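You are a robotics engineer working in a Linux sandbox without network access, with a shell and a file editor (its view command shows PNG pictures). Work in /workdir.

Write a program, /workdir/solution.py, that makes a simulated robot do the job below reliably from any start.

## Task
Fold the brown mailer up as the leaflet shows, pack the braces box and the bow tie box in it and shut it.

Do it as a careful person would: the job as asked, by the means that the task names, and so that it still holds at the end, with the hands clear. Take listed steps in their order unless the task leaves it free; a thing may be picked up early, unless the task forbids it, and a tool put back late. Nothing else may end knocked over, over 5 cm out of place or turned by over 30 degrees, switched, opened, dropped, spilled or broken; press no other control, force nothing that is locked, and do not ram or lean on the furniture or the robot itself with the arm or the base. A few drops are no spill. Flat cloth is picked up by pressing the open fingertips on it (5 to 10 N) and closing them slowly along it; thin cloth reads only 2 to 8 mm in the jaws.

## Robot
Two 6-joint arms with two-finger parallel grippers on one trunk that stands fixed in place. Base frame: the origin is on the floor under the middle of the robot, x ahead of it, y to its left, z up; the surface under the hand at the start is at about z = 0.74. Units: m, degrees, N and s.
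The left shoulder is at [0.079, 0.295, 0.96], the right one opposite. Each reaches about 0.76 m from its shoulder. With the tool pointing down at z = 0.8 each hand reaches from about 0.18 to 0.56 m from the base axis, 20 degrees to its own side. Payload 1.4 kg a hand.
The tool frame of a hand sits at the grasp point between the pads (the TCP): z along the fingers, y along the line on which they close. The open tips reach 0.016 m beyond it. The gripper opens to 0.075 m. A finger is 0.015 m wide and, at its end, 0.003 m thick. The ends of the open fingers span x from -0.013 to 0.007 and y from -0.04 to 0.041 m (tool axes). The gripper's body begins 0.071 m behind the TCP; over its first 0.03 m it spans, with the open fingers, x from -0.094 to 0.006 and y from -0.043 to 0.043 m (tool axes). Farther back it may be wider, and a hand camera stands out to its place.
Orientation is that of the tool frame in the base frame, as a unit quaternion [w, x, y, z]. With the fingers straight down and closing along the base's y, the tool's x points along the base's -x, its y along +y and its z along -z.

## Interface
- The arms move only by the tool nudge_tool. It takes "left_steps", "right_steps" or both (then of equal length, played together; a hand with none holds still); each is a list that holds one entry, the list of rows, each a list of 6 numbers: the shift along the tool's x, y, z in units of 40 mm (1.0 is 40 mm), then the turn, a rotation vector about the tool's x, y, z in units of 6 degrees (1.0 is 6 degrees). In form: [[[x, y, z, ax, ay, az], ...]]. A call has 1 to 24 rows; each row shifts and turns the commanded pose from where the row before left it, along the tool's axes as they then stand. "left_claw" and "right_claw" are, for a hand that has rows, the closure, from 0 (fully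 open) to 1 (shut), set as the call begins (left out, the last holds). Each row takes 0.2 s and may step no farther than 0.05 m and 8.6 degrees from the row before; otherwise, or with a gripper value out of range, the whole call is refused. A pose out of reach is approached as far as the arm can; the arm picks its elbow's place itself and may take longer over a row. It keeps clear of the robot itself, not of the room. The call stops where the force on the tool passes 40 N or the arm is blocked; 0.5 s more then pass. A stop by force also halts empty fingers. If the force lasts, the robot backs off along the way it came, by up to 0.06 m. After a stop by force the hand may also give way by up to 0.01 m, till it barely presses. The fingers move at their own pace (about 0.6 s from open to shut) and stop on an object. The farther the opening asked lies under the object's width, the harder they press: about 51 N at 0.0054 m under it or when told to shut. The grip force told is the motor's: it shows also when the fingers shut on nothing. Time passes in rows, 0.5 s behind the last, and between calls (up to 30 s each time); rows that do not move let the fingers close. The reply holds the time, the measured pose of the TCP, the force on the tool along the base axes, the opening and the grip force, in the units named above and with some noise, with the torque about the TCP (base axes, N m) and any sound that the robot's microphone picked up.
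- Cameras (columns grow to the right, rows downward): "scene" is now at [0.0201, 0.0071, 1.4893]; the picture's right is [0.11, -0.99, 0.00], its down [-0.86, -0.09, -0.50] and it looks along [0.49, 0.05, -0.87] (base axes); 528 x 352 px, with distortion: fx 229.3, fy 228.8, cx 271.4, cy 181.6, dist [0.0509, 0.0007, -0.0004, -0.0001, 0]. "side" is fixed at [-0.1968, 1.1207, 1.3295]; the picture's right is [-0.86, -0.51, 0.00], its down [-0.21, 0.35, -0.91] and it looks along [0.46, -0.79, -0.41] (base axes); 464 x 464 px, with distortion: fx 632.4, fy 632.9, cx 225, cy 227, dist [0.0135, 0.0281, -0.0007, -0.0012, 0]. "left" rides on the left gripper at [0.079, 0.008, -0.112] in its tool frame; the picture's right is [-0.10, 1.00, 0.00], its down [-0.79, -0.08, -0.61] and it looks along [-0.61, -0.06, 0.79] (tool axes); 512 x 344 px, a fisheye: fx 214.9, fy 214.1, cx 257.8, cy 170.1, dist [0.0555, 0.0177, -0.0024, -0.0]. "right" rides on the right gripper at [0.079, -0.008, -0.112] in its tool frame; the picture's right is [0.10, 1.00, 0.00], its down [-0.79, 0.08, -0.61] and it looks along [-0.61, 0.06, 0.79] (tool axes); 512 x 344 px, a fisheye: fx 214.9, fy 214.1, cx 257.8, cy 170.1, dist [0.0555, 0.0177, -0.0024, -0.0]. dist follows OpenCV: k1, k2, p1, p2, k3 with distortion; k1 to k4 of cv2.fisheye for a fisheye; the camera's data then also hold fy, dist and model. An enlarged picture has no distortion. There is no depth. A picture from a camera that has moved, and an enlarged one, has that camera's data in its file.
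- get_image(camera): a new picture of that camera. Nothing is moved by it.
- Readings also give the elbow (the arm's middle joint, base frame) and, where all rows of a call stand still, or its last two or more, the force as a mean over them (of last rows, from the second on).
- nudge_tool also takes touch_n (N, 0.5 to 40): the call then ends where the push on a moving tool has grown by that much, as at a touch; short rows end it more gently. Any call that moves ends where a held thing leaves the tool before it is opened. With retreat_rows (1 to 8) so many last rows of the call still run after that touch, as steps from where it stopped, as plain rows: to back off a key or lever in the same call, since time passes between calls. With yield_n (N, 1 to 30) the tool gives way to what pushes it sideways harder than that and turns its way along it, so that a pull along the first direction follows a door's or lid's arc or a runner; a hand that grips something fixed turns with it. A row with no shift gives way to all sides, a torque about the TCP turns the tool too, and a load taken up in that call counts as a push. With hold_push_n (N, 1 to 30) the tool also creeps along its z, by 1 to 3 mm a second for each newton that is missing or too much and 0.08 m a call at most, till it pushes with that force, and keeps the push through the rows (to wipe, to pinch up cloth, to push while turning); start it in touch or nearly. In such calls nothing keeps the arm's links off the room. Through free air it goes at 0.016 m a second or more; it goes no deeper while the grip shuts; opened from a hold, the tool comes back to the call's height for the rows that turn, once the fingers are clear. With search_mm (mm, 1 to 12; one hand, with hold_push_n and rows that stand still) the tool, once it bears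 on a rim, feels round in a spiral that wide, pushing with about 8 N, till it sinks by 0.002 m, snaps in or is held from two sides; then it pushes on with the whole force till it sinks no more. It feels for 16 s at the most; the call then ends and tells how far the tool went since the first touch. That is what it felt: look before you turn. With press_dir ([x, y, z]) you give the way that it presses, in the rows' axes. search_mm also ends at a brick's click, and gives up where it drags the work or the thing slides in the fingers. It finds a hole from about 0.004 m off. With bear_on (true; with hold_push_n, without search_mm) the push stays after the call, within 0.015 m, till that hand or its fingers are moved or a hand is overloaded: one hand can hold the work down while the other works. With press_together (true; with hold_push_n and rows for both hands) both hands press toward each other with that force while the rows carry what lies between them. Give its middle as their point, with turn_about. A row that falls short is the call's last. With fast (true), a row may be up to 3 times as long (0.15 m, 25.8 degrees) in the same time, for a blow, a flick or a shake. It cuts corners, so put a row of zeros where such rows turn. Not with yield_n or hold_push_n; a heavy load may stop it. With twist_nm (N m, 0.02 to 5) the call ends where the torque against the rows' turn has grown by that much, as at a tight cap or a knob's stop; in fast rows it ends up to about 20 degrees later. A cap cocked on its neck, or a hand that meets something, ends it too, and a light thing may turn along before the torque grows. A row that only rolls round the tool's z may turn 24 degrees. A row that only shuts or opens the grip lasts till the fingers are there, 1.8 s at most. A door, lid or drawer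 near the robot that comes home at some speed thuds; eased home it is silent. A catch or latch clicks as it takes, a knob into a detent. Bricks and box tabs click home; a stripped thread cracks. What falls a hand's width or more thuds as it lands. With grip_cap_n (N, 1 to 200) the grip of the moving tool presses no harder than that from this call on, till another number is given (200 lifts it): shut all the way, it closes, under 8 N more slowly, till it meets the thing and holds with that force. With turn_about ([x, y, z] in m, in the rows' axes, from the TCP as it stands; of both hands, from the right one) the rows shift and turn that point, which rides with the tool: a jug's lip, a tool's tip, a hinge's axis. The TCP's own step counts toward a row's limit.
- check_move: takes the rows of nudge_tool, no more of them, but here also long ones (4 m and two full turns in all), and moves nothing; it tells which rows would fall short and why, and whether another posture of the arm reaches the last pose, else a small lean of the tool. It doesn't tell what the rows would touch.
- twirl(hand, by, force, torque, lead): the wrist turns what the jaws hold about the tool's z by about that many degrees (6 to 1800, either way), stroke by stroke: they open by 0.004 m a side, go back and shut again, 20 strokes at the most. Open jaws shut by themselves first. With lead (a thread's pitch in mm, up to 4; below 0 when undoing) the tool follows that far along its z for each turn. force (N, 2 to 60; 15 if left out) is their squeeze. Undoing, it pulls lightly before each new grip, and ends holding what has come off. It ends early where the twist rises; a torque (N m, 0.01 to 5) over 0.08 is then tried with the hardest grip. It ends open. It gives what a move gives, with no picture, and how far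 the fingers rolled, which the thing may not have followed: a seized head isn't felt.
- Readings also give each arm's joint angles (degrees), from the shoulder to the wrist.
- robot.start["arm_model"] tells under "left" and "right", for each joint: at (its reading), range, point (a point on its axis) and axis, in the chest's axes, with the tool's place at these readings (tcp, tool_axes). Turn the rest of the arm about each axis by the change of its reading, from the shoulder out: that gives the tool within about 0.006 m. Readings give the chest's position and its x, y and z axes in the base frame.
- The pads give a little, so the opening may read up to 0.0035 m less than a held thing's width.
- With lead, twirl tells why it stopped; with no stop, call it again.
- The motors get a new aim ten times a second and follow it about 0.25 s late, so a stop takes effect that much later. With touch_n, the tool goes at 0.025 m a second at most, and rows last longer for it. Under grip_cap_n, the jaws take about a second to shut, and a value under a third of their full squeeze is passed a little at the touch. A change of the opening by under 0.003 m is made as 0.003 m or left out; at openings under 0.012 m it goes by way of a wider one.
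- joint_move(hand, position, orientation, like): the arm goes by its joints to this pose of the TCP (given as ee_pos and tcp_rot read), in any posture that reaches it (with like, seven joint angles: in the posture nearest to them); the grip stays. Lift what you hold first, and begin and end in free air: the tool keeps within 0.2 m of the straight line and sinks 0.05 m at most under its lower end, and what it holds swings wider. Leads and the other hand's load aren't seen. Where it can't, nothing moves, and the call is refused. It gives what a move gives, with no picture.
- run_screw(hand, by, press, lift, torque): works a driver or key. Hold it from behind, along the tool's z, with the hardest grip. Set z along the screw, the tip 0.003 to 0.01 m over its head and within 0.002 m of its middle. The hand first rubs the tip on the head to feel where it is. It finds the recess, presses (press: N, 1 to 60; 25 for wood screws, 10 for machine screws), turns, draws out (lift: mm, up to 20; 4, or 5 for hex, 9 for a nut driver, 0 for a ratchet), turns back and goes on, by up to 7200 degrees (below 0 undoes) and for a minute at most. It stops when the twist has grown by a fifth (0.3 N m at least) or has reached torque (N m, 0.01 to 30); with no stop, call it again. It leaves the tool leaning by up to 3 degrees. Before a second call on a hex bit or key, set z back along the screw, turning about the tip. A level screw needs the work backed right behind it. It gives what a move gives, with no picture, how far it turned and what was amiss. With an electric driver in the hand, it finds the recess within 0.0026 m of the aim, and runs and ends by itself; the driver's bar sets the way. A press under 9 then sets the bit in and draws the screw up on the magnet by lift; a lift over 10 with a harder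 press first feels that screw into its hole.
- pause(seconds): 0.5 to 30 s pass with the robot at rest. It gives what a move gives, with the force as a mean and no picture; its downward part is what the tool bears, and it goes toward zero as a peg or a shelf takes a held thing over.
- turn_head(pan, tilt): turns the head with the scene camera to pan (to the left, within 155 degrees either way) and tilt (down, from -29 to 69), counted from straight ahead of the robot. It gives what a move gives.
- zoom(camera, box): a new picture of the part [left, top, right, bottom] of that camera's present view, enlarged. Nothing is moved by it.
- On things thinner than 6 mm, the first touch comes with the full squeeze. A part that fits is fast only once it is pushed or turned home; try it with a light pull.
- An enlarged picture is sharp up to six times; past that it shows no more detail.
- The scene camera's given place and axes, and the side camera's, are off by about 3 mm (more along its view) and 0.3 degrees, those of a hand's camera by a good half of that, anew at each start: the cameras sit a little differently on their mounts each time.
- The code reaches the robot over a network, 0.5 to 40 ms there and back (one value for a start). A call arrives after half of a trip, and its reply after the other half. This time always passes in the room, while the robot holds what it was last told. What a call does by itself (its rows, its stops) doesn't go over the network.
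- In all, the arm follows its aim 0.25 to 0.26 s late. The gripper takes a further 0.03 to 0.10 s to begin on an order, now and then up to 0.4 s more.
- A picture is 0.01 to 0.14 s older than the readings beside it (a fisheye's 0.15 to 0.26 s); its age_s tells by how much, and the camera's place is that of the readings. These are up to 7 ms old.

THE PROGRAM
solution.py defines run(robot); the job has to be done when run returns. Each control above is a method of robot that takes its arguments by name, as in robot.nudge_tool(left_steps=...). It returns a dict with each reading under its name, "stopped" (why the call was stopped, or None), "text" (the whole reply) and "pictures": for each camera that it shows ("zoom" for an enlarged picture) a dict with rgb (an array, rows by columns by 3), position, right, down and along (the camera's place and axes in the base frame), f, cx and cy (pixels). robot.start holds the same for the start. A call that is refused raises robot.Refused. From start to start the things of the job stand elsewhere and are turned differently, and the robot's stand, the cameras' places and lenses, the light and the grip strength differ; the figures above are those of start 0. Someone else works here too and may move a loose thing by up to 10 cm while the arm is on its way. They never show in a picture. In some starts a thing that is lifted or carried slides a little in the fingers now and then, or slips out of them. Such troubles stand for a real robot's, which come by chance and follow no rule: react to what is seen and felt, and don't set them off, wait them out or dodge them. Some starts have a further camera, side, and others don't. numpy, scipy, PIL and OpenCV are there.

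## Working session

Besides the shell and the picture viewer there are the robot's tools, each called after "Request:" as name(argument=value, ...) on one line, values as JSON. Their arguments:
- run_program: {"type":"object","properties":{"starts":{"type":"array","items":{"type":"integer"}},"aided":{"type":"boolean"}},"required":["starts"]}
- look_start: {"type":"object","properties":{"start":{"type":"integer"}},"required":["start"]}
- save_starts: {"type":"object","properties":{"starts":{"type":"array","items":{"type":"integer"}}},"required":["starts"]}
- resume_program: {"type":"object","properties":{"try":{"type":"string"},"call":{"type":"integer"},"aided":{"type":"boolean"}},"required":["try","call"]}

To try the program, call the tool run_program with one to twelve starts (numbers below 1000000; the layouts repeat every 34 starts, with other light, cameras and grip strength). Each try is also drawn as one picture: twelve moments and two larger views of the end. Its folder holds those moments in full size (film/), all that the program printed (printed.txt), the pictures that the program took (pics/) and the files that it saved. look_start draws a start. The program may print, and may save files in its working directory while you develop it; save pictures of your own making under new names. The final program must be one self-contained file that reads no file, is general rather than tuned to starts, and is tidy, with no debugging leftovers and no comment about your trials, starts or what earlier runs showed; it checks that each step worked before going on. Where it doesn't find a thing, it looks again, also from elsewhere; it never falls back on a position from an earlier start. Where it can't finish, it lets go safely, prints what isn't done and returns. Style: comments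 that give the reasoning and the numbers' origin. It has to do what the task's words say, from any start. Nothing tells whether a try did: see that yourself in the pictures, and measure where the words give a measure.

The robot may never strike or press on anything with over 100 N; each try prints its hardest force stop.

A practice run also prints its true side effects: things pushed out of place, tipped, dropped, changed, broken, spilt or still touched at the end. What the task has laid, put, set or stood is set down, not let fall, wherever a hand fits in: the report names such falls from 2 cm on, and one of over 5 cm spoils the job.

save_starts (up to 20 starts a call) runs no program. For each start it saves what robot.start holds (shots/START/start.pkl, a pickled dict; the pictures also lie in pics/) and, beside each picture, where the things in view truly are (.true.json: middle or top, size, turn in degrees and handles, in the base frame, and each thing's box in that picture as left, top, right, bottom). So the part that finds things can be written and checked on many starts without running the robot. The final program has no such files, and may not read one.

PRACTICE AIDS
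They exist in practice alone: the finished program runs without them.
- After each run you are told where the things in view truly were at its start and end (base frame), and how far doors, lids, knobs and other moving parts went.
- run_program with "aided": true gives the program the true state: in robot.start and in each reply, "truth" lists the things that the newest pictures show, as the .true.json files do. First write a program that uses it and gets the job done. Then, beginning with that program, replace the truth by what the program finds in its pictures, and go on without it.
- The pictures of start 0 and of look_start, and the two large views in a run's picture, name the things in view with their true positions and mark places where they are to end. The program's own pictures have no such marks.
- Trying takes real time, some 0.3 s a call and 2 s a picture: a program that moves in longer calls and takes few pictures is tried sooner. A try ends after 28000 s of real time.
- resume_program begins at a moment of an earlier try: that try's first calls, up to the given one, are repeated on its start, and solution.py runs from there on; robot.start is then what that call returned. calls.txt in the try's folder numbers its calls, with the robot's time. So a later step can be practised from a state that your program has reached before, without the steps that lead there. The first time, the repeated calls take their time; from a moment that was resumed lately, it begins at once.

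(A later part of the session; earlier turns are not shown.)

```bash
cd /workdir && cat src/job.py
```

```text
from see import *
# ---
# ---------------------------------------------------------------- Finding things and moving them about

SIDE = {"left": -1, "right": 1}  # the sign of each hand's side along the mailer's x; along the base's y it is the opposite
OTHER = {"left": "right", "right": "left"}
DOWN = np.diag([-1.0, 1.0, -1.0])  # fingers straight down, closing along the base's y
BALANCE = Pose((0, 45, 0))  # the point of the flat blank about which it needs least room to turn
# Where a finger may press on the blank's right half, at least 25 mm inside its outline.
FINGER_SPOTS = [(0, -80), (60, -85), (110, -80), (50, 0), (100, 0), (140, 0), (185, 0), (50, 85), (110, 80), (0, 150),
                (50, 150), (100, 175), (40, 200), (40, 245)]
# The angles between which each kind of crease can stand once the hands have left it.
CREASE_RANGES = {"front": (0, 110), "back": (0, 110), "lid": (-70, 92), "tuck": (-10, 87), "ear": (-60, 110),
                 "wing": (-20, 94), "outer wall": (0, 100), "wall top": (0, 100), "inner wall": (0, 110)}
# How far ahead of the robot the floor's middle lies for each kind of work, with the lid away from the robot. The
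# wrists reach behind the back wall only up to 380 mm and round the lid up to 400 mm, while work on the front wall
# needs 440 mm to keep them off the robot's own plate.
AHEAD = {"back": 372, "side": 378, "lid": 384, "front": 440}


def plan_cells(points):
    """The cells of PLAN under these points, as (column, row)."""
    return np.round((points[:, :2] - PLAN[0, 0]) / GRID).astype(np.int32)[:, ::-1].copy()


class Job:
    """What is known of the table: the mailer's pose (box) and crease angles (folds), and the poses of the goods."""

    def __init__(self, robot):
        self.hands = Hands(robot)
        self.arms = self.hands.arms
        self.box, self.folds, self.locked, self.goods = None, {}, set(), {}
        self.free, self.near, self.far = None, 0, 0  # the free part of the table: its cells, and its extent along x
        self.wide = self.view = None  # the head's last whole picture, and its last enlarged one of the mailer
        self.scene_error, self.series = Pose(), []

    # ---- Moving a hand

    def go(self, hand, *ways, gap=None, **options):
        return self.hands.move({hand: list(ways)}, gaps=None if gap is None else {hand: gap}, **options)

    def wait(self, seconds):
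        self.hands.call("pause", seconds=seconds)

    def rest(self, *hands):
        """Takes hands out to the side, clear of the work and of the head's view of it."""
        for hand in hands or HANDS:
            self.hands.jump(hand, self.leaning(hand, vec(300, -440 * SIDE[hand], 1000), 20))

    def leaning(self, hand, tip, lean):
        """The pose with the finger ends at this place in which the tool leans toward its own shoulder."""
        away = tip - self.arms[hand].points[0]
        R = rot(np.degrees(np.arctan2(away[1], away[0])) * UP) @ rot((0, -lean, 0)) @ DOWN
        return Pose(tip - R @ TIP, R)

    def way(self, hand, point, tilt=0, lean=0, yaw=0, roll=0, push=(0, 0, 0), finger=0):
        """A waypoint (pose, force) in the mailer's frame, given for the right hand and mirrored for the left.

        The tool stands on the point with its camera toward the robot. It then rolls about itself, leans toward the
        robot, tilts toward its own side and swings round toward the robot by yaw. finger is how far outward of the
        middle of the jaws the spot lies that is put on the point. These four angles are everywhere chosen to keep
        the gripper's body clear of the card and of the other hand, and the wrist's joints inside their limits.
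        """
        s = SIDE[hand]
        upright = axes(-UP, (s * sin(roll), -cos(roll), 0))
        R = self.box.R @ rot(-s * yaw * UP) @ rot((0, s * tilt, 0)) @ rot((lean, 0, 0)) @ upright
        tip = self.box * (vec(*point) * (s, 1, 1))
        return Pose(tip - R @ (TIP - (0, s * finger, 0)), R), self.box.R @ (vec(*push) * (s, 1, 1))

    def staging(self, hand, pose, back, up, out):
        """Poses in free air: behind and above this one, ahead or back where the arm is most at ease, then outward."""
        poses = [(pose * Pose((0, 0, -back))).shifted((ahead, 0, up)) for ahead in (0, up / 2, -up / 2)]
        above = max(poses, key=lambda p: min(self.arms[hand].ease(p), 20))
        return [above] + [above.shifted((0, -out * SIDE[hand], 0))] * (out > 0)

    def approach(self, hand, way, gap=0, back=50, up=60, out=0):
        """Brings a hand from its rest to a waypoint, from behind and above, and the last 10 mm along its fingers."""
        *nearer, first = self.staging(hand, way[0], back, up, out)
        if abs(self.arms[hand].gap - gap) > 20:
            self.go(hand, self.arms[hand].aim, gap=gap, grip_cap_n=200)
        self.hands.jump(hand, first)
        self.go(hand, *nearer, way[0] * Pose((0, 0, -10)), way, gap=gap, grip_cap_n=200)

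    def withdraw(self, hand, back=50, up=60, out=0):
        """Takes the push off, backs out along the fingers and goes to rest."""
        pose = self.arms[hand].aim
        self.go(hand, pose, pose * Pose((0, 0, -back)), *self.staging(hand, pose, back, up, out))
        self.rest(hand)

    # ---- Looking

    def scene(self, around=None, radius=0):
        """A picture from the head, enlarged to this radius around a point if one is given."""
        if around is None:
            self.wide = cam = Camera(self.hands.call("get_image", camera="scene")["pictures"]["scene"])
        else:
            (u, v), (rows, columns) = self.wide.project(around)[0], self.wide.green.shape
            r = radius * self.wide.f[0] / np.linalg.norm(around - self.wide.pose.p)
            window = np.clip([u - 1.3 * r, v - r, u + 1.3 * r, v + r], 0, [columns, rows] * 2)
            cam = Camera(self.hands.call("zoom", camera="scene", box=window.tolist())["pictures"]["zoom"])
        cam.pose = self.scene_error * cam.pose
        return cam

    def hand_view(self, hand):
        self.wait(0.5)  # a fisheye's picture is up to 0.26 s old, so the arm must have stood that long
        return Sight(self.arms[hand], self.hands.call("get_image", camera=hand)["pictures"][hand])

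    def look_ahead(self):
        self.hands.call("turn_head", pan=0, tilt=60)
        self.scene()

    def glances(self):
        """Pictures from the head: straight ahead, then to either side with that side's hand drawn in."""
        yield self.scene()
        for hand in HANDS:
            self.hands.jump(hand, self.leaning(hand, vec(280, -230 * SIDE[hand], 1040), 20))
            self.hands.call("turn_head", pan=-30 * SIDE[hand], tilt=52)
            cam = self.scene()
            self.rest(hand)
            self.look_ahead()
            yield cam

    def locate(self, name, shape):
        """Where a thing lies on the table.

        The score is the product of two shares, so 0.45 means two thirds of the top and of the rim, and 0.25 half
        of each. A sighting between the two is taken only after the other views have shown nothing better.
        """
        sightings = []
        for cam in self.glances():
            sightings.append((*cam.search(name, shape), cam))
            log('  locate', name, round(sightings[-1][0], 2), sightings[-1][1] and sightings[-1][1].p)  # DEV
            if sightings[-1][0] > 0.45:
                break
        score, pose, cam = max(sightings, key=lambda sighting: sighting[0])
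        if score < 0.25:
            raise Stopped(f"the {name} is nowhere to be seen on the table")
        return cam.fit(name, shape, pose)

    def find_blank(self):
        self.box = self.locate("mailer", mailer_shape({}))
        self.track()

    def find_goods(self, name):
        self.goods[name] = self.locate(name, goods_shape(name))

    def track(self, *creases):
        """Measures where the mailer is now, and the angles of the creases named."""
        self.view = cam = self.scene(self.box * (0, 50, 30), 250)
        ranges = {c: next(r for name, r in CREASE_RANGES.items() if c.endswith(name)) for c in creases
                  if not ("wall" in c and c.split()[0] in self.locked)}
        self.box, angles = MailerFit(cam, self.near, self.far).measure(self.folds, self.box, ranges)
        self.folds.update(angles)
        DUMP(self, cam, angles)  # DEV

    def survey(self):
        """Finds the blank, the goods and the free part of the table, from its front edge to the leaflet."""
        self.rest()
        self.look_ahead()
        self.box = self.locate("mailer", mailer_shape({}))
        for name in GOODS:
            self.find_goods(name)
        cam = self.wide
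        things = [cam.cover(mailer_shape({}), self.box)] + [cam.cover(goods_shape(n), p) for n, p in self.goods.items()]
        free = cam.plan(np.maximum(cam.table, cv2.dilate(sum(things), np.ones((7, 7)))), TABLE) > 0.5
        self.free = cv2.morphologyEx(free.astype(np.uint8), cv2.MORPH_OPEN, np.ones((5, 5)))
        # Percentiles, since the blank may overhang the edge, and the leaflet takes up only part of the blank's width.
        x, y = PLAN.transpose(2, 0, 1)
        self.near = np.percentile(np.where(self.free, x, 1000).min(0)[abs(y[0]) < 400], 70)
        self.far = np.percentile(np.where(self.free, x, 0).max(0)[abs(y[0]) < 260], 10)
        log('  near', self.near, 'far', self.far)  # DEV
        self.track()

    def lies_at(self, goal, distance=12, angle=4):
        off = goal.inv() * self.box
        return np.hypot(*off.p[:2]) < distance and abs(off.yaw) < angle

    # ---- Calibrating

    def viewpoints(self, arm, count):
        """Poses 110 mm over the blank from which the hand's camera sees it, as unlike in their joints as can be."""
        over = (-60, 60), (40, 60), (-60, -40), (40, -40), (0, 0)
        nearer = (-130, 120), (-60, 150), (-140, 20)  # for a blank that lies far off on the other hand's side
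        tilts = (0, 0, 0), (0, 35, 0), (35, 0, 0), (-35, 0, 0), (0, -25, 0)
        found = []
        for places in (over, nearer):
            for (dx, dy), yaw, tilt in product(places, range(-160, 161, 40), tilts):
                pose = Pose(self.box.p + (dx, dy * arm.side, 110), rot(yaw * UP) @ DOWN @ rot(tilt))
                eye, sight = pose * (79, 0, -112), pose.R @ (-0.61, 0, 0.79)  # the camera's mount, as given
                spot = eye + sight * (TABLE - eye[2]) / min(sight[2], -0.01)
                aimed = sight[2] < -0.55 and np.linalg.norm(spot - self.box * (0, 30, 0)) < 120
                # The errors are still unknown, so the wrist stays 80 mm from the plate and 8 degrees from its limits.
                if aimed and (pose * (-44, 0, -190))[0] > 240 and arm.ease(pose) > 8:
                    found.append((arm.joints_for(pose, arm.first_guess(pose))[0], pose))
            if len(found) >= count:
                break
        if not found:
            raise Stopped(f"the {arm.name} hand cannot get a view of the blank")
        spread = np.array([q for q, _ in found]) * (2, 2, 2, 1, 1, 0.5)  # the big joints move the tool most
        chosen = [np.linalg.norm(spread - spread.mean(0), axis=1).argmin()]
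        while len(chosen) < count:
            chosen.append(np.linalg.norm(spread[:, None] - spread[chosen], axis=2).min(1).argmax())
        return [found[i][1] for i in sorted(chosen, key=lambda i: found[i][0][5])]

    def calibrate(self):
        """Measures the arms' errors with the flat blank as the target, and ties the head's camera to them.

        Each picture gives 6 numbers, so four of the eight are the least for an arm's 22 unknowns. A series counts
        only if the blank lay still throughout.
        """
        for _ in range(3):
            sights, before = [], self.box
            for hand, arm in self.arms.items():
                for pose in self.viewpoints(arm, 8):
                    self.hands.jump(hand, pose)
                    sight = self.hand_view(hand)
                    if sight.match(self.box):
                        sights.append(sight)
                self.rest(hand)
            self.find_blank()
            counts = [sum(sight.arm is arm for sight in sights) for arm in self.arms.values()]
            log('  sights', counts)  # DEV
            if self.lies_at(before, 4, 1.5) and min(counts) >= 4:
                break
        else:
            raise Stopped("the hands' cameras did not get a steady view of the blank")
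        self.series.append((sights, self.box))
        box = calibrate(self.arms, self.series)
        log('  cal', [len(s) for s, _ in self.series], box.p, box.yaw, T())  # DEV
        shift, self.box = box * self.box.inv(), box
        self.scene_error, self.goods = shift * self.scene_error, {n: shift * p for n, p in self.goods.items()}
        self.rest()

    # ---- Sliding things about

    def slide(self, strokes, R=None):
        """Presses each hand's finger ends on the first of its points and draws them through the others.

        Card grips the fingers no better than it grips the table (both about 0.45), so it follows them only by some
        70 percent, and pressing harder than 6 N merely jams the tool. This leans toward its shoulder unless R is given.
        """
        def way(hand, point, lift=0, push=(0, 0, 0)):
            tip, reach = point + lift * UP, np.linalg.norm((point - self.arms[hand].points[0])[:2])
            lean = np.interp(reach, (510, 620, 650), (25, 45, 50))  # the farther off, the more, to keep the elbow bent
            return self.leaning(hand, tip, lean) if R is None else Pose(tip - R @ TIP, R), vec(*push)

        for hand, points in strokes.items():
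            self.hands.jump(hand, way(hand, points[0], 110)[0])
        self.hands.move({h: way(h, p[0], 12) for h, p in strokes.items()}, gaps=dict.fromkeys(strokes, 0))
        with suppress(Stopped):  # a jam only ends the stroke early
            self.hands.move({h: [way(h, p[0]), way(h, p[0], 0, -6 * UP)]
                             + [way(h, b, 0, 6 * (0.45 * unit(b - a + 1e-6) - UP)) for a, b in zip(p, p[1:])]
                             for h, p in strokes.items()}, step=10)
        self.hands.move({h: [self.arms[h].pose.shifted(z * UP) for z in (15, 110)] for h in strokes}, step=40)
        self.rest(*strokes)

    def can_slide(self, hand, points):
        """Which of these paths (paths by points by 3) a hand can follow with its tool leaning by 25 degrees.

        The camera then trails the fingers by 150 mm and must clear the robot's plate; the fingers must be over the table.
        """
        away = (points - self.arms[hand].points[0])[..., :2]
        reach = np.linalg.norm(away, axis=-1)
        camera_x = points[..., 0] - 150 * away[..., 0] / reach
        return ((reach > 240) & (reach < 535) & (camera_x > 185) & (points[..., 0] > self.near + 15)).all(-1)

    def blank_strokes(self, goal):
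        """The two fingers' paths that bring the blank farthest toward the goal, or one finger's where two cannot reach.

        A stroke may overshoot by a third, as the card lags by that much. Fingers far apart turn the blank best, and
        the grippers need 150 mm between them.
        """
        spots = np.array([(s * x, y, CARD) for x, y in FINGER_SPOTS for s in (1, -1)])
        here, there = self.box * BALANCE, goal * BALANCE
        best = 0, None
        for share in (1.35, 1, 0.7, 0.5, 0.35, 0.2):
            paths = np.stack([here.towards(there, t) * BALANCE.inv() * spots for t in np.linspace(0, share, 7)], 1)
            left, right = paths[self.can_slide("left", paths)], paths[self.can_slide("right", paths)]
            apart = left[:, None] - right
            span = np.linalg.norm(apart[:, :, 0], axis=-1)
            score = share * np.minimum(span, 330) * (apart[..., 1].min(-1) > 150)
            if score.size and score.max() > best[0]:
                i, j = np.unravel_index(score.argmax(), score.shape)
                best = score.max(), {"left": left[i], "right": right[j]}
        if best[1]:
            return best[1]
        paths = np.stack([here.shifted(t * (there.p - here.p)) * BALANCE.inv() * spots for t in np.linspace(0, 1, 4)], 1)
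        for hand in HANDS:
            usable = paths[self.can_slide(hand, paths)]
            if len(usable):
                return {hand: min(usable, key=lambda path: np.linalg.norm(path[0] - here.p))}
        raise Stopped("the blank lies out of reach")

    def work_place(self, most=420):
        """The flat blank's place: its front wall (117 mm) on the table, its tuck flap (280 mm) short of the leaflet.

        The arms can work on it from 330 to 420 mm ahead.
        """
        return on_table(np.clip(min(max(self.near + 115, AHEAD["back"]), self.far - 292), 330, most), 0, -90)

    def place_blank(self):
        """Slides the blank until it lies within 22 mm and 8 degrees of its place, from where a side flap can be taken."""
        goal = self.work_place()
        for _ in range(16):
            if self.lies_at(goal, 22, 8):
                return
            self.slide(self.blank_strokes(goal))
            self.find_blank()
        raise Stopped("the blank could not be slid to the working place")

    def drag(self, name):
        """Drags a box that cannot be grasped toward the middle of a hand's reach, by a spot 20 mm inside its edges."""
        pose, (length, width, height) = self.goods[name], GOODS[name]
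        hand = "left" if pose.p[1] > 0 else "right"
        goal, inside = vec(420, -370 * SIDE[hand], TABLE + height), vec(length / 2 - 20, width / 2 - 20)
        top = pose * (*np.clip((pose.inv() * goal)[:2], -inside, inside), height)
        path = np.array([top, top + unit(goal - top + 1e-6) * min(110, np.linalg.norm(goal - top))])
        # Near the robot a leaning tool's camera would meet the plate, so there it stands upright with the camera aside.
        self.slide({hand: path}, rot(-90 * SIDE[hand] * UP) @ DOWN if top[0] < 350 else None)
        self.find_goods(name)

    # ---- Carrying the goods

    def plan_carry(self, name, routes):
        """The easiest (hand, grasp in the box's frame, route) for the first route that can be followed, or None.

        A route is a list of the box's poses. The jaws close across its width with their ends 5 mm above its underside,
        and it may go either end first. A lean of 15 degrees, which is preferred, keeps the wrist mid-range.
        """
        pose = self.goods[name]
        grasps = []
        for hand, arm in self.arms.items():
            for flip in (0, 180):
                for lean in (15, 0, 28, -15, 38, -28):
                    R = rot(flip * UP) @ rot((0, -lean, 0)) @ DOWN
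                    grasp = Pose(5 * UP - R @ TIP, R)
                    ease = min(arm.ease((pose * grasp).shifted(z * UP)) for z in (0, 80))
                    if ease > 3:
                        grasps.append((min(ease, 15), lean, hand, grasp))
        for route in routes:
            rated = []
            for turned in (route, [stop * Pose(R=rot(180 * UP)) for stop in route]):
                stops = [pose.towards(turned[0], t) for t in (0.25, 0.5, 0.75)] + turned
                for ease, lean, hand, grasp in grasps:
                    least = min(ease, *[self.arms[hand].ease(stop * grasp) for stop in stops])
                    rated.append((least - abs(lean - 15) / 20, hand, grasp, turned))
            best = max(rated, key=lambda r: r[0], default=[0])
            if best[0] > 1:
                return best[1:]
        return None

    def holds(self, hand, name):
        """Whether the jaws read the box's width, less the up to 3.5 mm that the pads give."""
        return -4 < self.arms[hand].gap - GOODS[name][1] < 1.5

    def holds_middle(self, hand, name):
        """Whether the box was still in its place as the jaws closed, for its ends will have only 20 mm of room.

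        If it has been moved along its length, a line across its top 15 mm from one end shows nothing but table.
        """
        cam, (length, _, height) = self.hand_view(hand).cam, GOODS[name]
        lines = [[(end * (length / 2 - 15), y, height) for y in range(-20, 21, 5)] for end in (1, -1)]
        log('  in hand', name, [[d for d in range(-16, 41, 2) if cam.sample(cam.table, cam.project(self.goods[name] * [(end * (length / 2 - d), y, height) for y in range(-20, 21, 5)])).min() < 0.5][:1] for end in (1, -1)])  # DEV
        return all(cam.sample(cam.table, cam.project(self.goods[name] * line)).min() < 0.5 for line in lines)

    def sighted_below(self, hand, name):
        """How the box under a hand lies off the place where it was thought to be, or None if it is not there."""
        cam, before = self.hand_view(hand).cam, self.goods[name]
        score, pose = cam.search(name, goods_shape(name), before.p)
        if score < 0.25:
            log('  near by', name, round(score, 2), 'not there')  # DEV
            return None
        off = before.inv() * cam.fit(name, goods_shape(name), pose)
        log('  near by', name, round(score, 2), off.p, round(off.yaw))  # DEV
        return off * Pose(R=rot(180 * UP)) if abs(off.yaw) > 90 else off

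    def pick(self, name, routes):
        """Grasps a box so that it can go along one of the routes, and returns that plan.

        The open jaws leave only 10 mm a side, so the hand's own camera checks the box from 80 mm above. Beyond 15 mm
        or 10 degrees from its place the grasp is planned anew, and where it has been taken away the head looks for it.
        """
        for _ in range(8):
            plan = self.plan_carry(name, routes)
            if not plan:
                self.drag(name)
                continue
            hand, grasp, _ = plan
            self.hands.jump(hand, (self.goods[name] * grasp).shifted(80 * UP))
            self.go(hand, self.arms[hand].aim, gap=75)
            off = self.sighted_below(hand, name)
            if off:
                self.goods[name] *= off
                if np.linalg.norm(off.p) > 15 or abs(off.yaw) > 10:
                    self.rest(hand)
                    continue
                pose = self.goods[name] * grasp
                self.go(hand, pose.shifted(25 * UP))
                self.go(hand, pose, step=6, touch_n=10)
                self.go(hand, self.arms[hand].aim, gap=0, grip_cap_n=20)  # ample for a small carton, and does not dent it
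                log('  gap', self.arms[hand].gap)  # DEV
                if self.holds(hand, name) and self.holds_middle(hand, name):
                    return plan
                self.go(hand, self.arms[hand].aim, gap=75)
                self.go(hand, pose.shifted(80 * UP))
            self.rest(hand)
            self.find_goods(name)
        raise Stopped(f"the {name} could not be picked up")

    def carry(self, hand, name, *ways, **options):
        """Moves a box in the jaws; false where it was lost or met something."""
        return not self.go(hand, *ways, carrying=True, **options)["stopped"] and self.holds(hand, name)

    def lower(self, hand, name):
        """Sets a box that is still in the jaws down where it is."""
        arm = self.arms[hand]
        if self.holds(hand, name):
            self.go(hand, arm.aim.shifted((TABLE - (arm.aim * TIP)[2]) * UP), step=5, touch_n=6)

    def parking_spots(self, name):
        """Places for a box beside the work, nearest first; none if it has 20 mm of room where it is.

        Taken are the blank's way to its place, the other box, and the work itself: the flaps reach 218 mm to each
        side, and the hand that scoops them up some 90 mm more.
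        """
        goal = self.work_place()
        taken = (self.free == 0).astype(np.uint8)
        taken[(abs(PLAN[..., 1]) < 310) & (PLAN[..., 0] < goal.p[0] + 300)] = 1
        solids = [(self.box * BALANCE).towards(goal * BALANCE, t) * BALANCE.inv() * plate
                  for t in np.linspace(0, 1, 12) for plate in PLATES.values()]
        for solid in solids + [p * goods_shape(n)[0] for n, p in self.goods.items() if n != name]:
            cv2.fillConvexPoly(taken, cv2.convexHull(plan_cells(solid)), 1)
        room = GRID * cv2.distanceTransform(1 - taken, cv2.DIST_L2, 5)

        def clearance(pose):
            cells = plan_cells(pose * goods_shape(name)[0])
            return room[cells[:, 1].clip(0, len(room) - 1), cells[:, 0].clip(0, room.shape[1] - 1)].min()

        here = self.goods[name]
        if clearance(here) > 20:
            return []
        # Each mm of room short of 35 weighs as much as 20 mm of way, so that a box once parked stays parked.
        spots = [on_table(x, y, 0) for x in range(310, 500, 30) for y in range(-560, 561, 15)]
        spots.sort(key=lambda p: np.linalg.norm(p.p - here.p) + 20 * max(0, 35 - clearance(p)))
        return spots[:12]

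    def park(self, name):
        """Moves a box out of the way, only 14 mm above the table, so that it cannot fall far if it slips."""
        for _ in range(4):
            self.find_goods(name)
            spots = self.parking_spots(name)
            if not spots:
                return
            hand, grasp, (_, target) = self.pick(name, [[spot.shifted(80 * UP), spot] for spot in spots])
            arm = self.arms[hand]
            if self.carry(hand, name, arm.aim.shifted(14 * UP), (target * grasp).shifted(14 * UP), step=20):
                self.go(hand, (target * grasp, -2 * UP), step=5)
            else:
                self.lower(hand, name)
            self.go(hand, arm.aim, gap=75)
            self.go(hand, arm.aim.shifted(80 * UP))
            self.rest(hand)
        raise Stopped(f"the {name} could not be put out of the way")

    def keep_clear(self):
        """Parks a box anew where someone has moved it, by more than the head's few pixels of doubt."""
        for name, before in list(self.goods.items()):
            self.find_goods(name)
            if np.linalg.norm(self.goods[name].p - before.p) > 25:
                self.park(name)
```

```bash
cd /workdir && cat src/see.py
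```

```text
from arm import *
from mailer import *
# ---
# ---------------------------------------------------------------- Seeing

# The plan view of the table in which things are sought: cells of 4 mm, about a pixel of the head's camera.
GRID = 4
PLAN = np.stack(np.meshgrid(np.arange(100., 900, GRID), np.arange(-800., 800, GRID), indexing="ij"), -1)


def blur(image, width):
    return cv2.GaussianBlur(image, (0, 0), width)


class Camera:
    """A picture with its camera's data, and for each pixel how much it looks like the table and like each thing."""

    def __init__(self, picture):
        self.rgb, self.model, self.dist = picture["rgb"], picture.get("model"), picture.get("dist")
        self.f = vec(picture["f"], picture.get("fy", picture["f"]))
        self.centre = vec(picture["cx"], picture["cy"])
        self.pose = Pose(1000 * np.asarray(picture["position"]),
                         square_up(np.c_[picture["right"], picture["down"], picture["along"]]))
        smooth = blur(self.rgb.astype(np.float32), 0.7) + 2
        red, self.green, blue = smooth.transpose(2, 0, 1)
        self.green_red, self.blue_red, blue_green = self.green / red, blue / red, blue / self.green
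        # Ratios of channels do not change with the light. Green to red is about 0.5 on the table, 0.8 on the
        # card and 1.0 on white; blue to green is 0.7 on the card, 0.9 on white and 1.4 on the blue box.
        reddish = ramp(self.green_red, 0.68, 0.58)
        # Upright card is tinged red by the table, but stays yellower than it: by 0.3 in this measure.
        yellow = np.log(self.green_red) / 4 - np.log(blue_green)
        card = ramp(yellow - np.average(yellow, weights=reddish + 1e-6), 0.11, 0.21)
        self.table = reddish * (1 - card)
        bright = ramp(self.green / np.average(self.green, weights=self.table + 1e-6), 1.1, 1.5)
        self.looks_like = {"mailer": card,
                           "braces box": (1 - reddish) * (1 - card) * ramp(blue_green, 0.78, 0.85) * bright,
                           "bow tie box": (1 - reddish) * ramp(blue_green, 1.02, 1.15)}

    def project(self, points, pose=None):
        """Pixels of points in the base frame, by OpenCV's two lens models."""
        x, y, z = ((pose or self.pose).inv() * np.atleast_2d(points)).T
        d = self.dist
        if self.model == "fisheye":
            r = np.hypot(x, y) + 1e-9
            t = np.arctan2(r, z)
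            k = t * np.polyval([d[3], d[2], d[1], d[0], 1], t * t) / r
            u, v = x * k, y * k
        else:
            u, v = x / np.maximum(z, 1), y / np.maximum(z, 1)
            if d is not None:
                r2 = u * u + v * v
                k = np.polyval([d[4], d[1], d[0], 1], r2)
                u, v = (u * k + 2 * d[2] * u * v + d[3] * (r2 + 2 * u * u),
                        v * k + d[2] * (r2 + 2 * v * v) + 2 * d[3] * u * v)
        return self.centre + self.f * np.c_[u, v]

    def inside(self, uv, border=4):
        return (uv > border).all(-1) & (uv < vec(*self.rgb.shape[1::-1]) - 1 - border).all(-1)

    def sample(self, image, uv):
        return map_coordinates(image, [uv[..., 1], uv[..., 0]], order=1, mode="nearest")

    def cover(self, shape, pose):
        """The share of each pixel that a shape, a list of convex solids, covers at this pose."""
        mask = np.zeros(self.green.shape, np.uint8)
        uv = np.clip(self.project(pose * np.vstack(shape)), -2000, 2000)
        for part in np.split((16 * uv).astype(np.int32), np.cumsum([len(s) for s in shape[:-1]], dtype=int)):
            cv2.fillConvexPoly(mask, cv2.convexHull(part), 255, cv2.LINE_AA, 4)
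        return mask.astype(np.float32) / 255

    def plan(self, image, height):
        """The picture laid out on a level plane, on the grid of PLAN."""
        uv = self.project(np.c_[PLAN.reshape(-1, 2), np.full(PLAN[..., 0].size, height)]).reshape(PLAN.shape)
        return self.sample(image, uv) * self.inside(uv, 1)

    def search(self, name, shape, near=None):
        """The score (0 to 1) and pose at which most of a flat thing's top has its colour and most of its rim is table.

        The rim is a band from 4 to 20 mm round it, which rules out patches of the leaflet. With near, only places
        within 40 mm of that point count.
        """
        allowed = near is None or np.linalg.norm(PLAN - near[:2], axis=-1) < 40
        height, best = TABLE + shape[0][:, 2].max(), (0, None)
        own, table = self.plan(self.looks_like[name], height), self.plan(self.table, height)
        half = int(max(np.hypot(*s[:, :2].T).max() for s in shape) / GRID) + 7
        own, table = (np.pad(layer, half).astype(np.float32) for layer in (own, table))
        for yaw in range(0, 360 if len(shape) > 1 else 180, 6):
            top = np.zeros((2 * half + 1, 2 * half + 1), np.float32)
            for part in shape:
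                cells = np.round((part @ rot(yaw * UP).T)[:, 1::-1] / GRID + half).astype(np.int32)
                cv2.fillConvexPoly(top, cv2.convexHull(cells), 1)
            rim = cv2.dilate(top, np.ones((11, 11))) - cv2.dilate(top, np.ones((3, 3)))
            score = (cv2.matchTemplate(own - table / 4, top / top.sum(), cv2.TM_CCORR).clip(0)
                     * cv2.matchTemplate(table, rim / rim.sum(), cv2.TM_CCORR) * allowed)
            if score.max() > best[0]:
                best = score.max(), on_table(*PLAN[np.unravel_index(score.argmax(), score.shape)], yaw)
        return best

    def fit(self, name, shape, guess):
        """The place near the guess at which a shape covers most of the thing's colour and least table.

        The lamps' sheen on the table gains up to 0.3 as well, so only what is beyond that counts for a place.
        """
        gain, x = self.looks_like[name] - self.table - 0.3, vec(*guess.p[:2], guess.yaw)
        for size in (1, 0.3):
            x = descend(lambda x: -np.vdot(gain, self.cover(shape, on_table(*x))), x, size * vec(6, 6, 4))
        return on_table(*x)


def descend(cost, x, steps):
    """The nearby minimum of a cost counted in pixels, which has no useful gradient; steps are the first strides."""
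    simplex = np.vstack([np.zeros(len(x)), np.eye(len(x))])
    return x + steps * minimize(lambda y: cost(x + steps * y), simplex[0], method="Nelder-Mead",
                                options=dict(initial_simplex=simplex, xatol=0.04, fatol=5)).x


class MailerFit:
    """Rates how well a folded mailer explains an enlarged, and so undistorted, picture from the head.

    The outline should enclose the card's colour, each panel should be evenly lit, and the cut edges, which show
    the dashes of the corrugation, should be busy.
    """

    def __init__(self, cam, near, far):
        rows, columns = cam.green.shape
        self.cam = cam
        self.u = np.float32((np.arange(columns) - cam.centre[0]) / cam.f[0])
        self.v = np.float32((np.arange(rows) - cam.centre[1]) / cam.f[1])[:, None]
        ray = cam.pose.R @ np.stack(np.broadcast_arrays(self.u, self.v, 1), 1)
        x = cam.pose.p[0] + ray[:, 0] * (TABLE - cam.pose.p[2]) / ray[:, 2]
        clear = (x > near) & (x < far)
        # Paper and the room's floor are bluer than card by 0.2 or more in this measure. What else is brown beyond
        # the table's edge or on the leaflet counts half.
        card, blue = cam.looks_like["mailer"], np.log(cam.blue_red / cam.green_red)
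        own = np.percentile(blue[card * (1 + clear) >= np.percentile(card * (1 + clear), 95)], 30)
        self.gain = card * ramp(blue - own, 0.2, 0.12) * (1 + clear) - 1.5
        light = np.log(cam.rgb.astype(np.float32).sum(2) + 24)
        self.shade = blur(light, 0.6)
        # Grain changes the light by under 3 percent from pixel to pixel, the corrugation by 10 or more.
        self.busy = ramp(blur(abs(self.shade - blur(light, 2)), 1), 0.03, 0.1)

    def faces(self, folds, pose):
        """What each pixel shows: 0 for no card, 1 for a cut edge, and from 2 on the panels."""
        cam, poses = self.cam, panel_poses(folds)
        nearness, faces = np.zeros(cam.green.shape, np.float32), np.zeros(cam.green.shape, np.uint8)
        for number, (name, corners) in enumerate(CORNERS.items(), 2):
            frame = cam.pose.inv() * pose * poses[name]
            points, normal = frame * corners, frame.R[:, 2]
            uv = cam.centre + cam.f * points[:, :2] / points[:, 2:]
            (left, top), (right, bottom) = np.clip([uv.min(0), uv.max(0) + 2], 0, faces.shape[::-1]).astype(int)
            if left == right or top == bottom:
                continue
            window, uv = np.s_[top:bottom, left:right], np.int32(16 * (uv - (left, top)))
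            face = np.s_[len(uv) // 2:] if normal @ points[0] < 0 else np.s_[:len(uv) // 2]
            mask = np.zeros_like(faces[window])
            cv2.fillConvexPoly(mask, cv2.convexHull(uv), 1, shift=4)
            cv2.fillConvexPoly(mask, uv[face], number, shift=4)
            # Over a plane, the inverse of the depth is linear in the picture's coordinates.
            a, b, c = np.float32(normal / (normal @ points[face][0]))
            w = np.clip(a * self.u[left:right] + (b * self.v[top:bottom] + c), *np.float32(np.sort(1 / points[:, 2])[[0, -1]]))
            nearest = (w > nearness[window]) & (mask > 0)
            np.copyto(nearness[window], w, where=nearest)
            np.copyto(faces[window], mask, where=nearest)
        return faces

    def cost(self, folds, pose):
        """Sums over the pixels covered; one that is 20 percent off its panel's mean light counts half."""
        faces = self.faces(folds, pose).ravel()
        seen = np.flatnonzero(faces)
        face, shade = faces[seen].astype(int), self.shade.ravel()[seen]
        off = (shade - (np.bincount(face, shade) / np.bincount(face).clip(1))[face]) / 0.2
        return -np.sum(self.gain.ravel()[seen] + np.where(face == 1, self.busy.ravel()[seen], 1 / (1 + off * off)))

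    def shifted(self, folds, pose):
        """The pose slid to where its outline fits best, up to 100 px (over 10 cm) away, in case it has been moved."""
        cover = np.float32(self.faces(folds, pose) > 0)
        score = cv2.matchTemplate(np.pad(np.float32(self.gain + 0.5), 100), cover, cv2.TM_CCORR)
        row, column = np.unravel_index(score.argmax(), score.shape)
        per_mm = self.cam.project(pose.p + np.eye(3)[:2]) - self.cam.project(pose.p)
        return pose.shifted((*np.linalg.solve(per_mm.T, (column - 100, row - 100)), 0))

    def measure(self, folds, pose, ranges):
        """The mailer's pose and crease angles; those in ranges are sought between the two angles given there."""
        creases = list(ranges)
        start = vec(*pose.p[:2], pose.yaw, *[folds.get(c, 0) for c in creases])

        def angles(x):
            return {crease: np.clip(a, *ranges[crease]) for crease, a in zip(creases, x[3:])}

        def cost(x):
            # A slight pull toward what is expected settles whatever the picture leaves open.
            return self.cost({**folds, **angles(x)}, on_table(*x[:3])) + 2 * abs(x - start).sum()

        poses = [pose] + [self.shifted(folds, pose * Pose(R=rot(turn * UP))) for turn in (0, -12, 12, -24, 24)]
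        x = min((np.r_[p.p[:2], p.yaw, start[3:]] for p in poses), key=cost)
        x[:3] = descend(lambda place: cost(np.r_[place, x[3:]]), x[:3], vec(6, 6, 2))
        # A flap can look alike at two angles, so each crease is scanned over its range before all are refined together.
        for size in (1, 0.5):
            for i, crease in enumerate(creases, 3):
                x = min([x] + [np.r_[x[:i], a, x[i + 1:]] for a in range(*ranges[crease], 5)], key=cost)
            x = descend(cost, x, size * vec(3, 3, 1, *[5] * len(creases)))
        return on_table(*x[:3]), angles(x)


# ---------------------------------------------------------------- Calibration on the flat blank

# The straight cuts of the blank's right half, front to back, and its floor slots.
CUTS = [[(11, -116.8), (89.8, -116.8)], [(89.8, -114.8), (116, -113), (141, -98.5), (141, -62.5)],
        [(141, -57.7), (154.3, -57.7)], [(154.3, -54), (218, -50.5), (218, -42)], [(218, -16), (218, 16)],
        [(218, 42), (218, 50.5), (154.3, 54)], [(154.3, 57.7), (141, 57.7)],
        [(141, 62.5), (141, 98.5), (116, 113), (91, 114.8)],
        [(95, 122), (110, 132), (122, 146), (133, 165), (133, 201), (82, 219), (82, 227)],
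        [(77, 228), (77, 258)], [(55, 280), (0, 280)],
        [(84, 17.7), (84, 41.2)], [(88, 41.2), (88, 17.7)], [(84, -41.2), (84, -17.7)], [(88, -17.7), (88, -41.2)]]


def outline_samples(spacing=4):
    """Points on the flat blank's upper rim and the rim's direction there (card on the left)."""
    points, directions = [], []
    for cut in CUTS:
        for a, b in zip(np.array(cut[:-1], float), np.array(cut[1:], float)):
            length, d = np.linalg.norm(b - a), unit(b - a)
            for t in np.linspace(2, length - 2, max(2, int(length / spacing))):
                x, y = a + t * d
                points += [(x, y, CARD), (-x, y, CARD)]
                directions += [(d[0], d[1], 0), (d[0], -d[1], 0)]
    return np.array(points), np.array(directions)


def find_rim(cam, uv, normal, reach):
    """Along each normal, the step from brown card to red table: its offset in px, and whether there is one.

    The line is sampled every half pixel. A step counts where the light drops by a tenth, with the card's colour 2 and
    3 px before it and the table's, or deep shadow, as far behind. Its place is the middle of the steepest fall.
    """
    t = np.arange(-reach - 3, reach + 3.01, 0.5)
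    line = uv[:, None] + normal[:, None] * t[:, None]
    g, gr, br = (cam.sample(image, line) for image in (cam.green, cam.green_red, cam.blue_red))
    card = (gr > 0.68) & (gr < 0.97) & (br > 0.35) & (br < 0.8)
    card_before = card[:, :-12] & card[:, 2:-10]
    table_behind = (gr[:, 12:] < 0.66) | (gr[:, 10:-2] < 0.66) | (g[:, 10:-2] < 0.55 * g[:, 2:-10])
    drop = np.zeros_like(g)
    drop[:, 6:-6] = (g[:, 4:-8] - g[:, 8:-4]) / (g[:, 4:-8] + 10) * (card_before & table_behind)
    red_beyond = np.cumsum((gr < 0.62)[:, ::-1], 1)[:, ::-1] > 0
    score = drop * red_beyond * np.exp(-0.25 * (t / reach) ** 2)
    i, k = np.arange(len(uv)), np.clip(score.argmax(1), 3, len(t) - 4)
    near = np.arange(-2, 3)
    w = np.maximum([g[i, k + j - 1] - g[i, k + j + 1] for j in near], 0) ** 2
    return t[k] + 0.5 * near @ w / (w.sum(0) + 1e-9), (score.max(1) > 0.1) & cam.inside(uv)


RIM_SAMPLES = outline_samples()


def nudged(pose, x):
    """The pose shifted by x[:3] and turned in its place by x[3:]."""
    return Pose(pose.p + x[:3], rot(x[3:]) @ pose.R)


def locate_camera(cam, guess):
    """The camera's pose in the flat blank's frame, its information matrix and the counts of fitting and found rim points.

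    The guess is good to some 10 mm and 3.5 degrees. The search begins 24 px wide, which covers 6 degrees at this
    focal length, and narrows as the fit settles.
    """
    points, directions = RIM_SAMPLES
    x, prior = np.zeros(6), np.diag(1 / vec(10, 10, 10, 3.5, 3.5, 3.5) ** 2)
    for reach in (24, 16, 10, 6, 4, 3, 3):
        pose = nudged(guess, x)
        uv = cam.project(points, pose)
        along = cam.project(points + directions, pose) - uv
        normal = np.c_[-along[:, 1], along[:, 0]] / np.linalg.norm(along, axis=1)[:, None]
        offset, found = find_rim(cam, uv, normal, reach)
        found &= (pose.inv() * points)[:, 2] > 20
        if found.sum() < 20:
            return guess, np.eye(6), 0, 0
        seen = (uv + normal * offset[:, None])[found]

        def misfit(x):
            return ((cam.project(points[found], nudged(guess, x)) - seen) * normal[found]).sum(1)

        for scale in (0.3, 0.3, 0.15, 0.15):  # Gauss-Newton steps that weigh outliers down more and more
            r = misfit(x)
            J = np.array([(misfit(x + 0.01 * e) - r) / 0.01 for e in np.eye(6)]).T
            w = 1 / (1 + (r / (scale * reach)) ** 2)
            information = J.T @ (J * w[:, None])
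            x = x - np.linalg.solve(information + 0.15 * reach * prior, J.T @ (w * r) + 0.15 * reach * prior @ x)
    return nudged(guess, x), information, int((np.abs(misfit(x)) < 1).sum()), int(found.sum())


class Sight:
    """A hand camera's picture with the posture it was taken in."""

    def __init__(self, arm, picture):
        self.arm, self.cam, self.q, self.torque = arm, Camera(picture), arm.q, arm.weight_torque(arm.q)
        self.on_tool = arm.chain(arm.q)[0].inv() * self.cam.pose
        self.cam.pose = self.camera_pose(arm.error)

    def camera_pose(self, error):
        mount = Pose(self.on_tool.p + error[6:9], rot(error[9:12]) @ self.on_tool.R)
        return self.arm.true_pose(self.q, error, self.torque) * mount

    def match(self, blank):
        """Fits the flat blank's outline, starting over from turned guesses where the first does not hold.

        A true fit brings nearly all rim points within a pixel. They are good to half a pixel each, and the arm's
        play adds 0.4 mm and 0.08 degrees to the noise of the whole.
        """
        guess, best = blank.inv() * self.camera_pose(self.arm.error), (None, None, 0, 0)
        for x in np.vstack([np.zeros(3), 3 * np.eye(3), -3 * np.eye(3)]):
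            best = max(best, locate_camera(self.cam, nudged(guess, np.r_[0, 0, 0, x])), key=lambda fit: fit[2])
            if best[2] > max(100, 0.85 * best[3]):
                self.on_blank = best[0]
                noise = 0.25 * np.linalg.inv(best[1]) + np.diag(vec(.4, .4, .4, .08, .08, .08) ** 2)
                self.weight = np.linalg.cholesky(np.linalg.inv(noise)).T
                return True
        return False

    def misfit(self, error, blank):
        expected = blank.inv() * self.camera_pose(error)
        return self.weight @ np.r_[self.on_blank.p - expected.p, rotvec(self.on_blank.R @ expected.R.T)]


def calibrate(arms, series):
    """Fits both arms' errors to series of pictures, each given as (sights, the blank's rough place then).

    The two arms share each place of the blank, which makes them agree with each other. Returns the last place.
    """
    n, start = len(ERROR_MEAN), np.array([(*blank.p[:2], blank.yaw) for _, blank in series])

    def unpack(x):
        return ({h: ERROR_MEAN + ERROR_SPREAD * x[i * n:i * n + n] for i, h in enumerate(HANDS)},
                [on_table(*place) for place in start + 10 * x[2 * n:].reshape(-1, 3)])

    def misfit(x):
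        errors, places = unpack(x)
        seen = [s.misfit(errors[s.arm.name], place) for (sights, _), place in zip(series, places) for s in sights]
        return np.concatenate(seen + [x])  # x is scaled by the spreads, so it serves as its own prior

    x = np.concatenate([(arms[h].error - ERROR_MEAN) / ERROR_SPREAD for h in HANDS] + [np.zeros(start.size)])
    for _ in range(6):
        fit = least_squares(misfit, x, method="lm", xtol=1e-3, ftol=1e-3)
        errors, places = unpack(fit.x)
        # Six numbers of unit spread hardly ever add up to more than 7: such a picture was misread and is left out.
        rated = [(np.linalg.norm(s.misfit(errors[s.arm.name], place)), s, sights)
                 for (sights, _), place in zip(series, places) for s in sights]
        worst, sight, sights = max(rated, key=lambda r: r[0])
        if worst < 7:
            break
        sights.remove(sight)
    for h in HANDS:
        arms[h].error = errors[h]
    log('  misfit', np.mean(fit.fun ** 2).round(2))  # DEV
    return places[-1]
```

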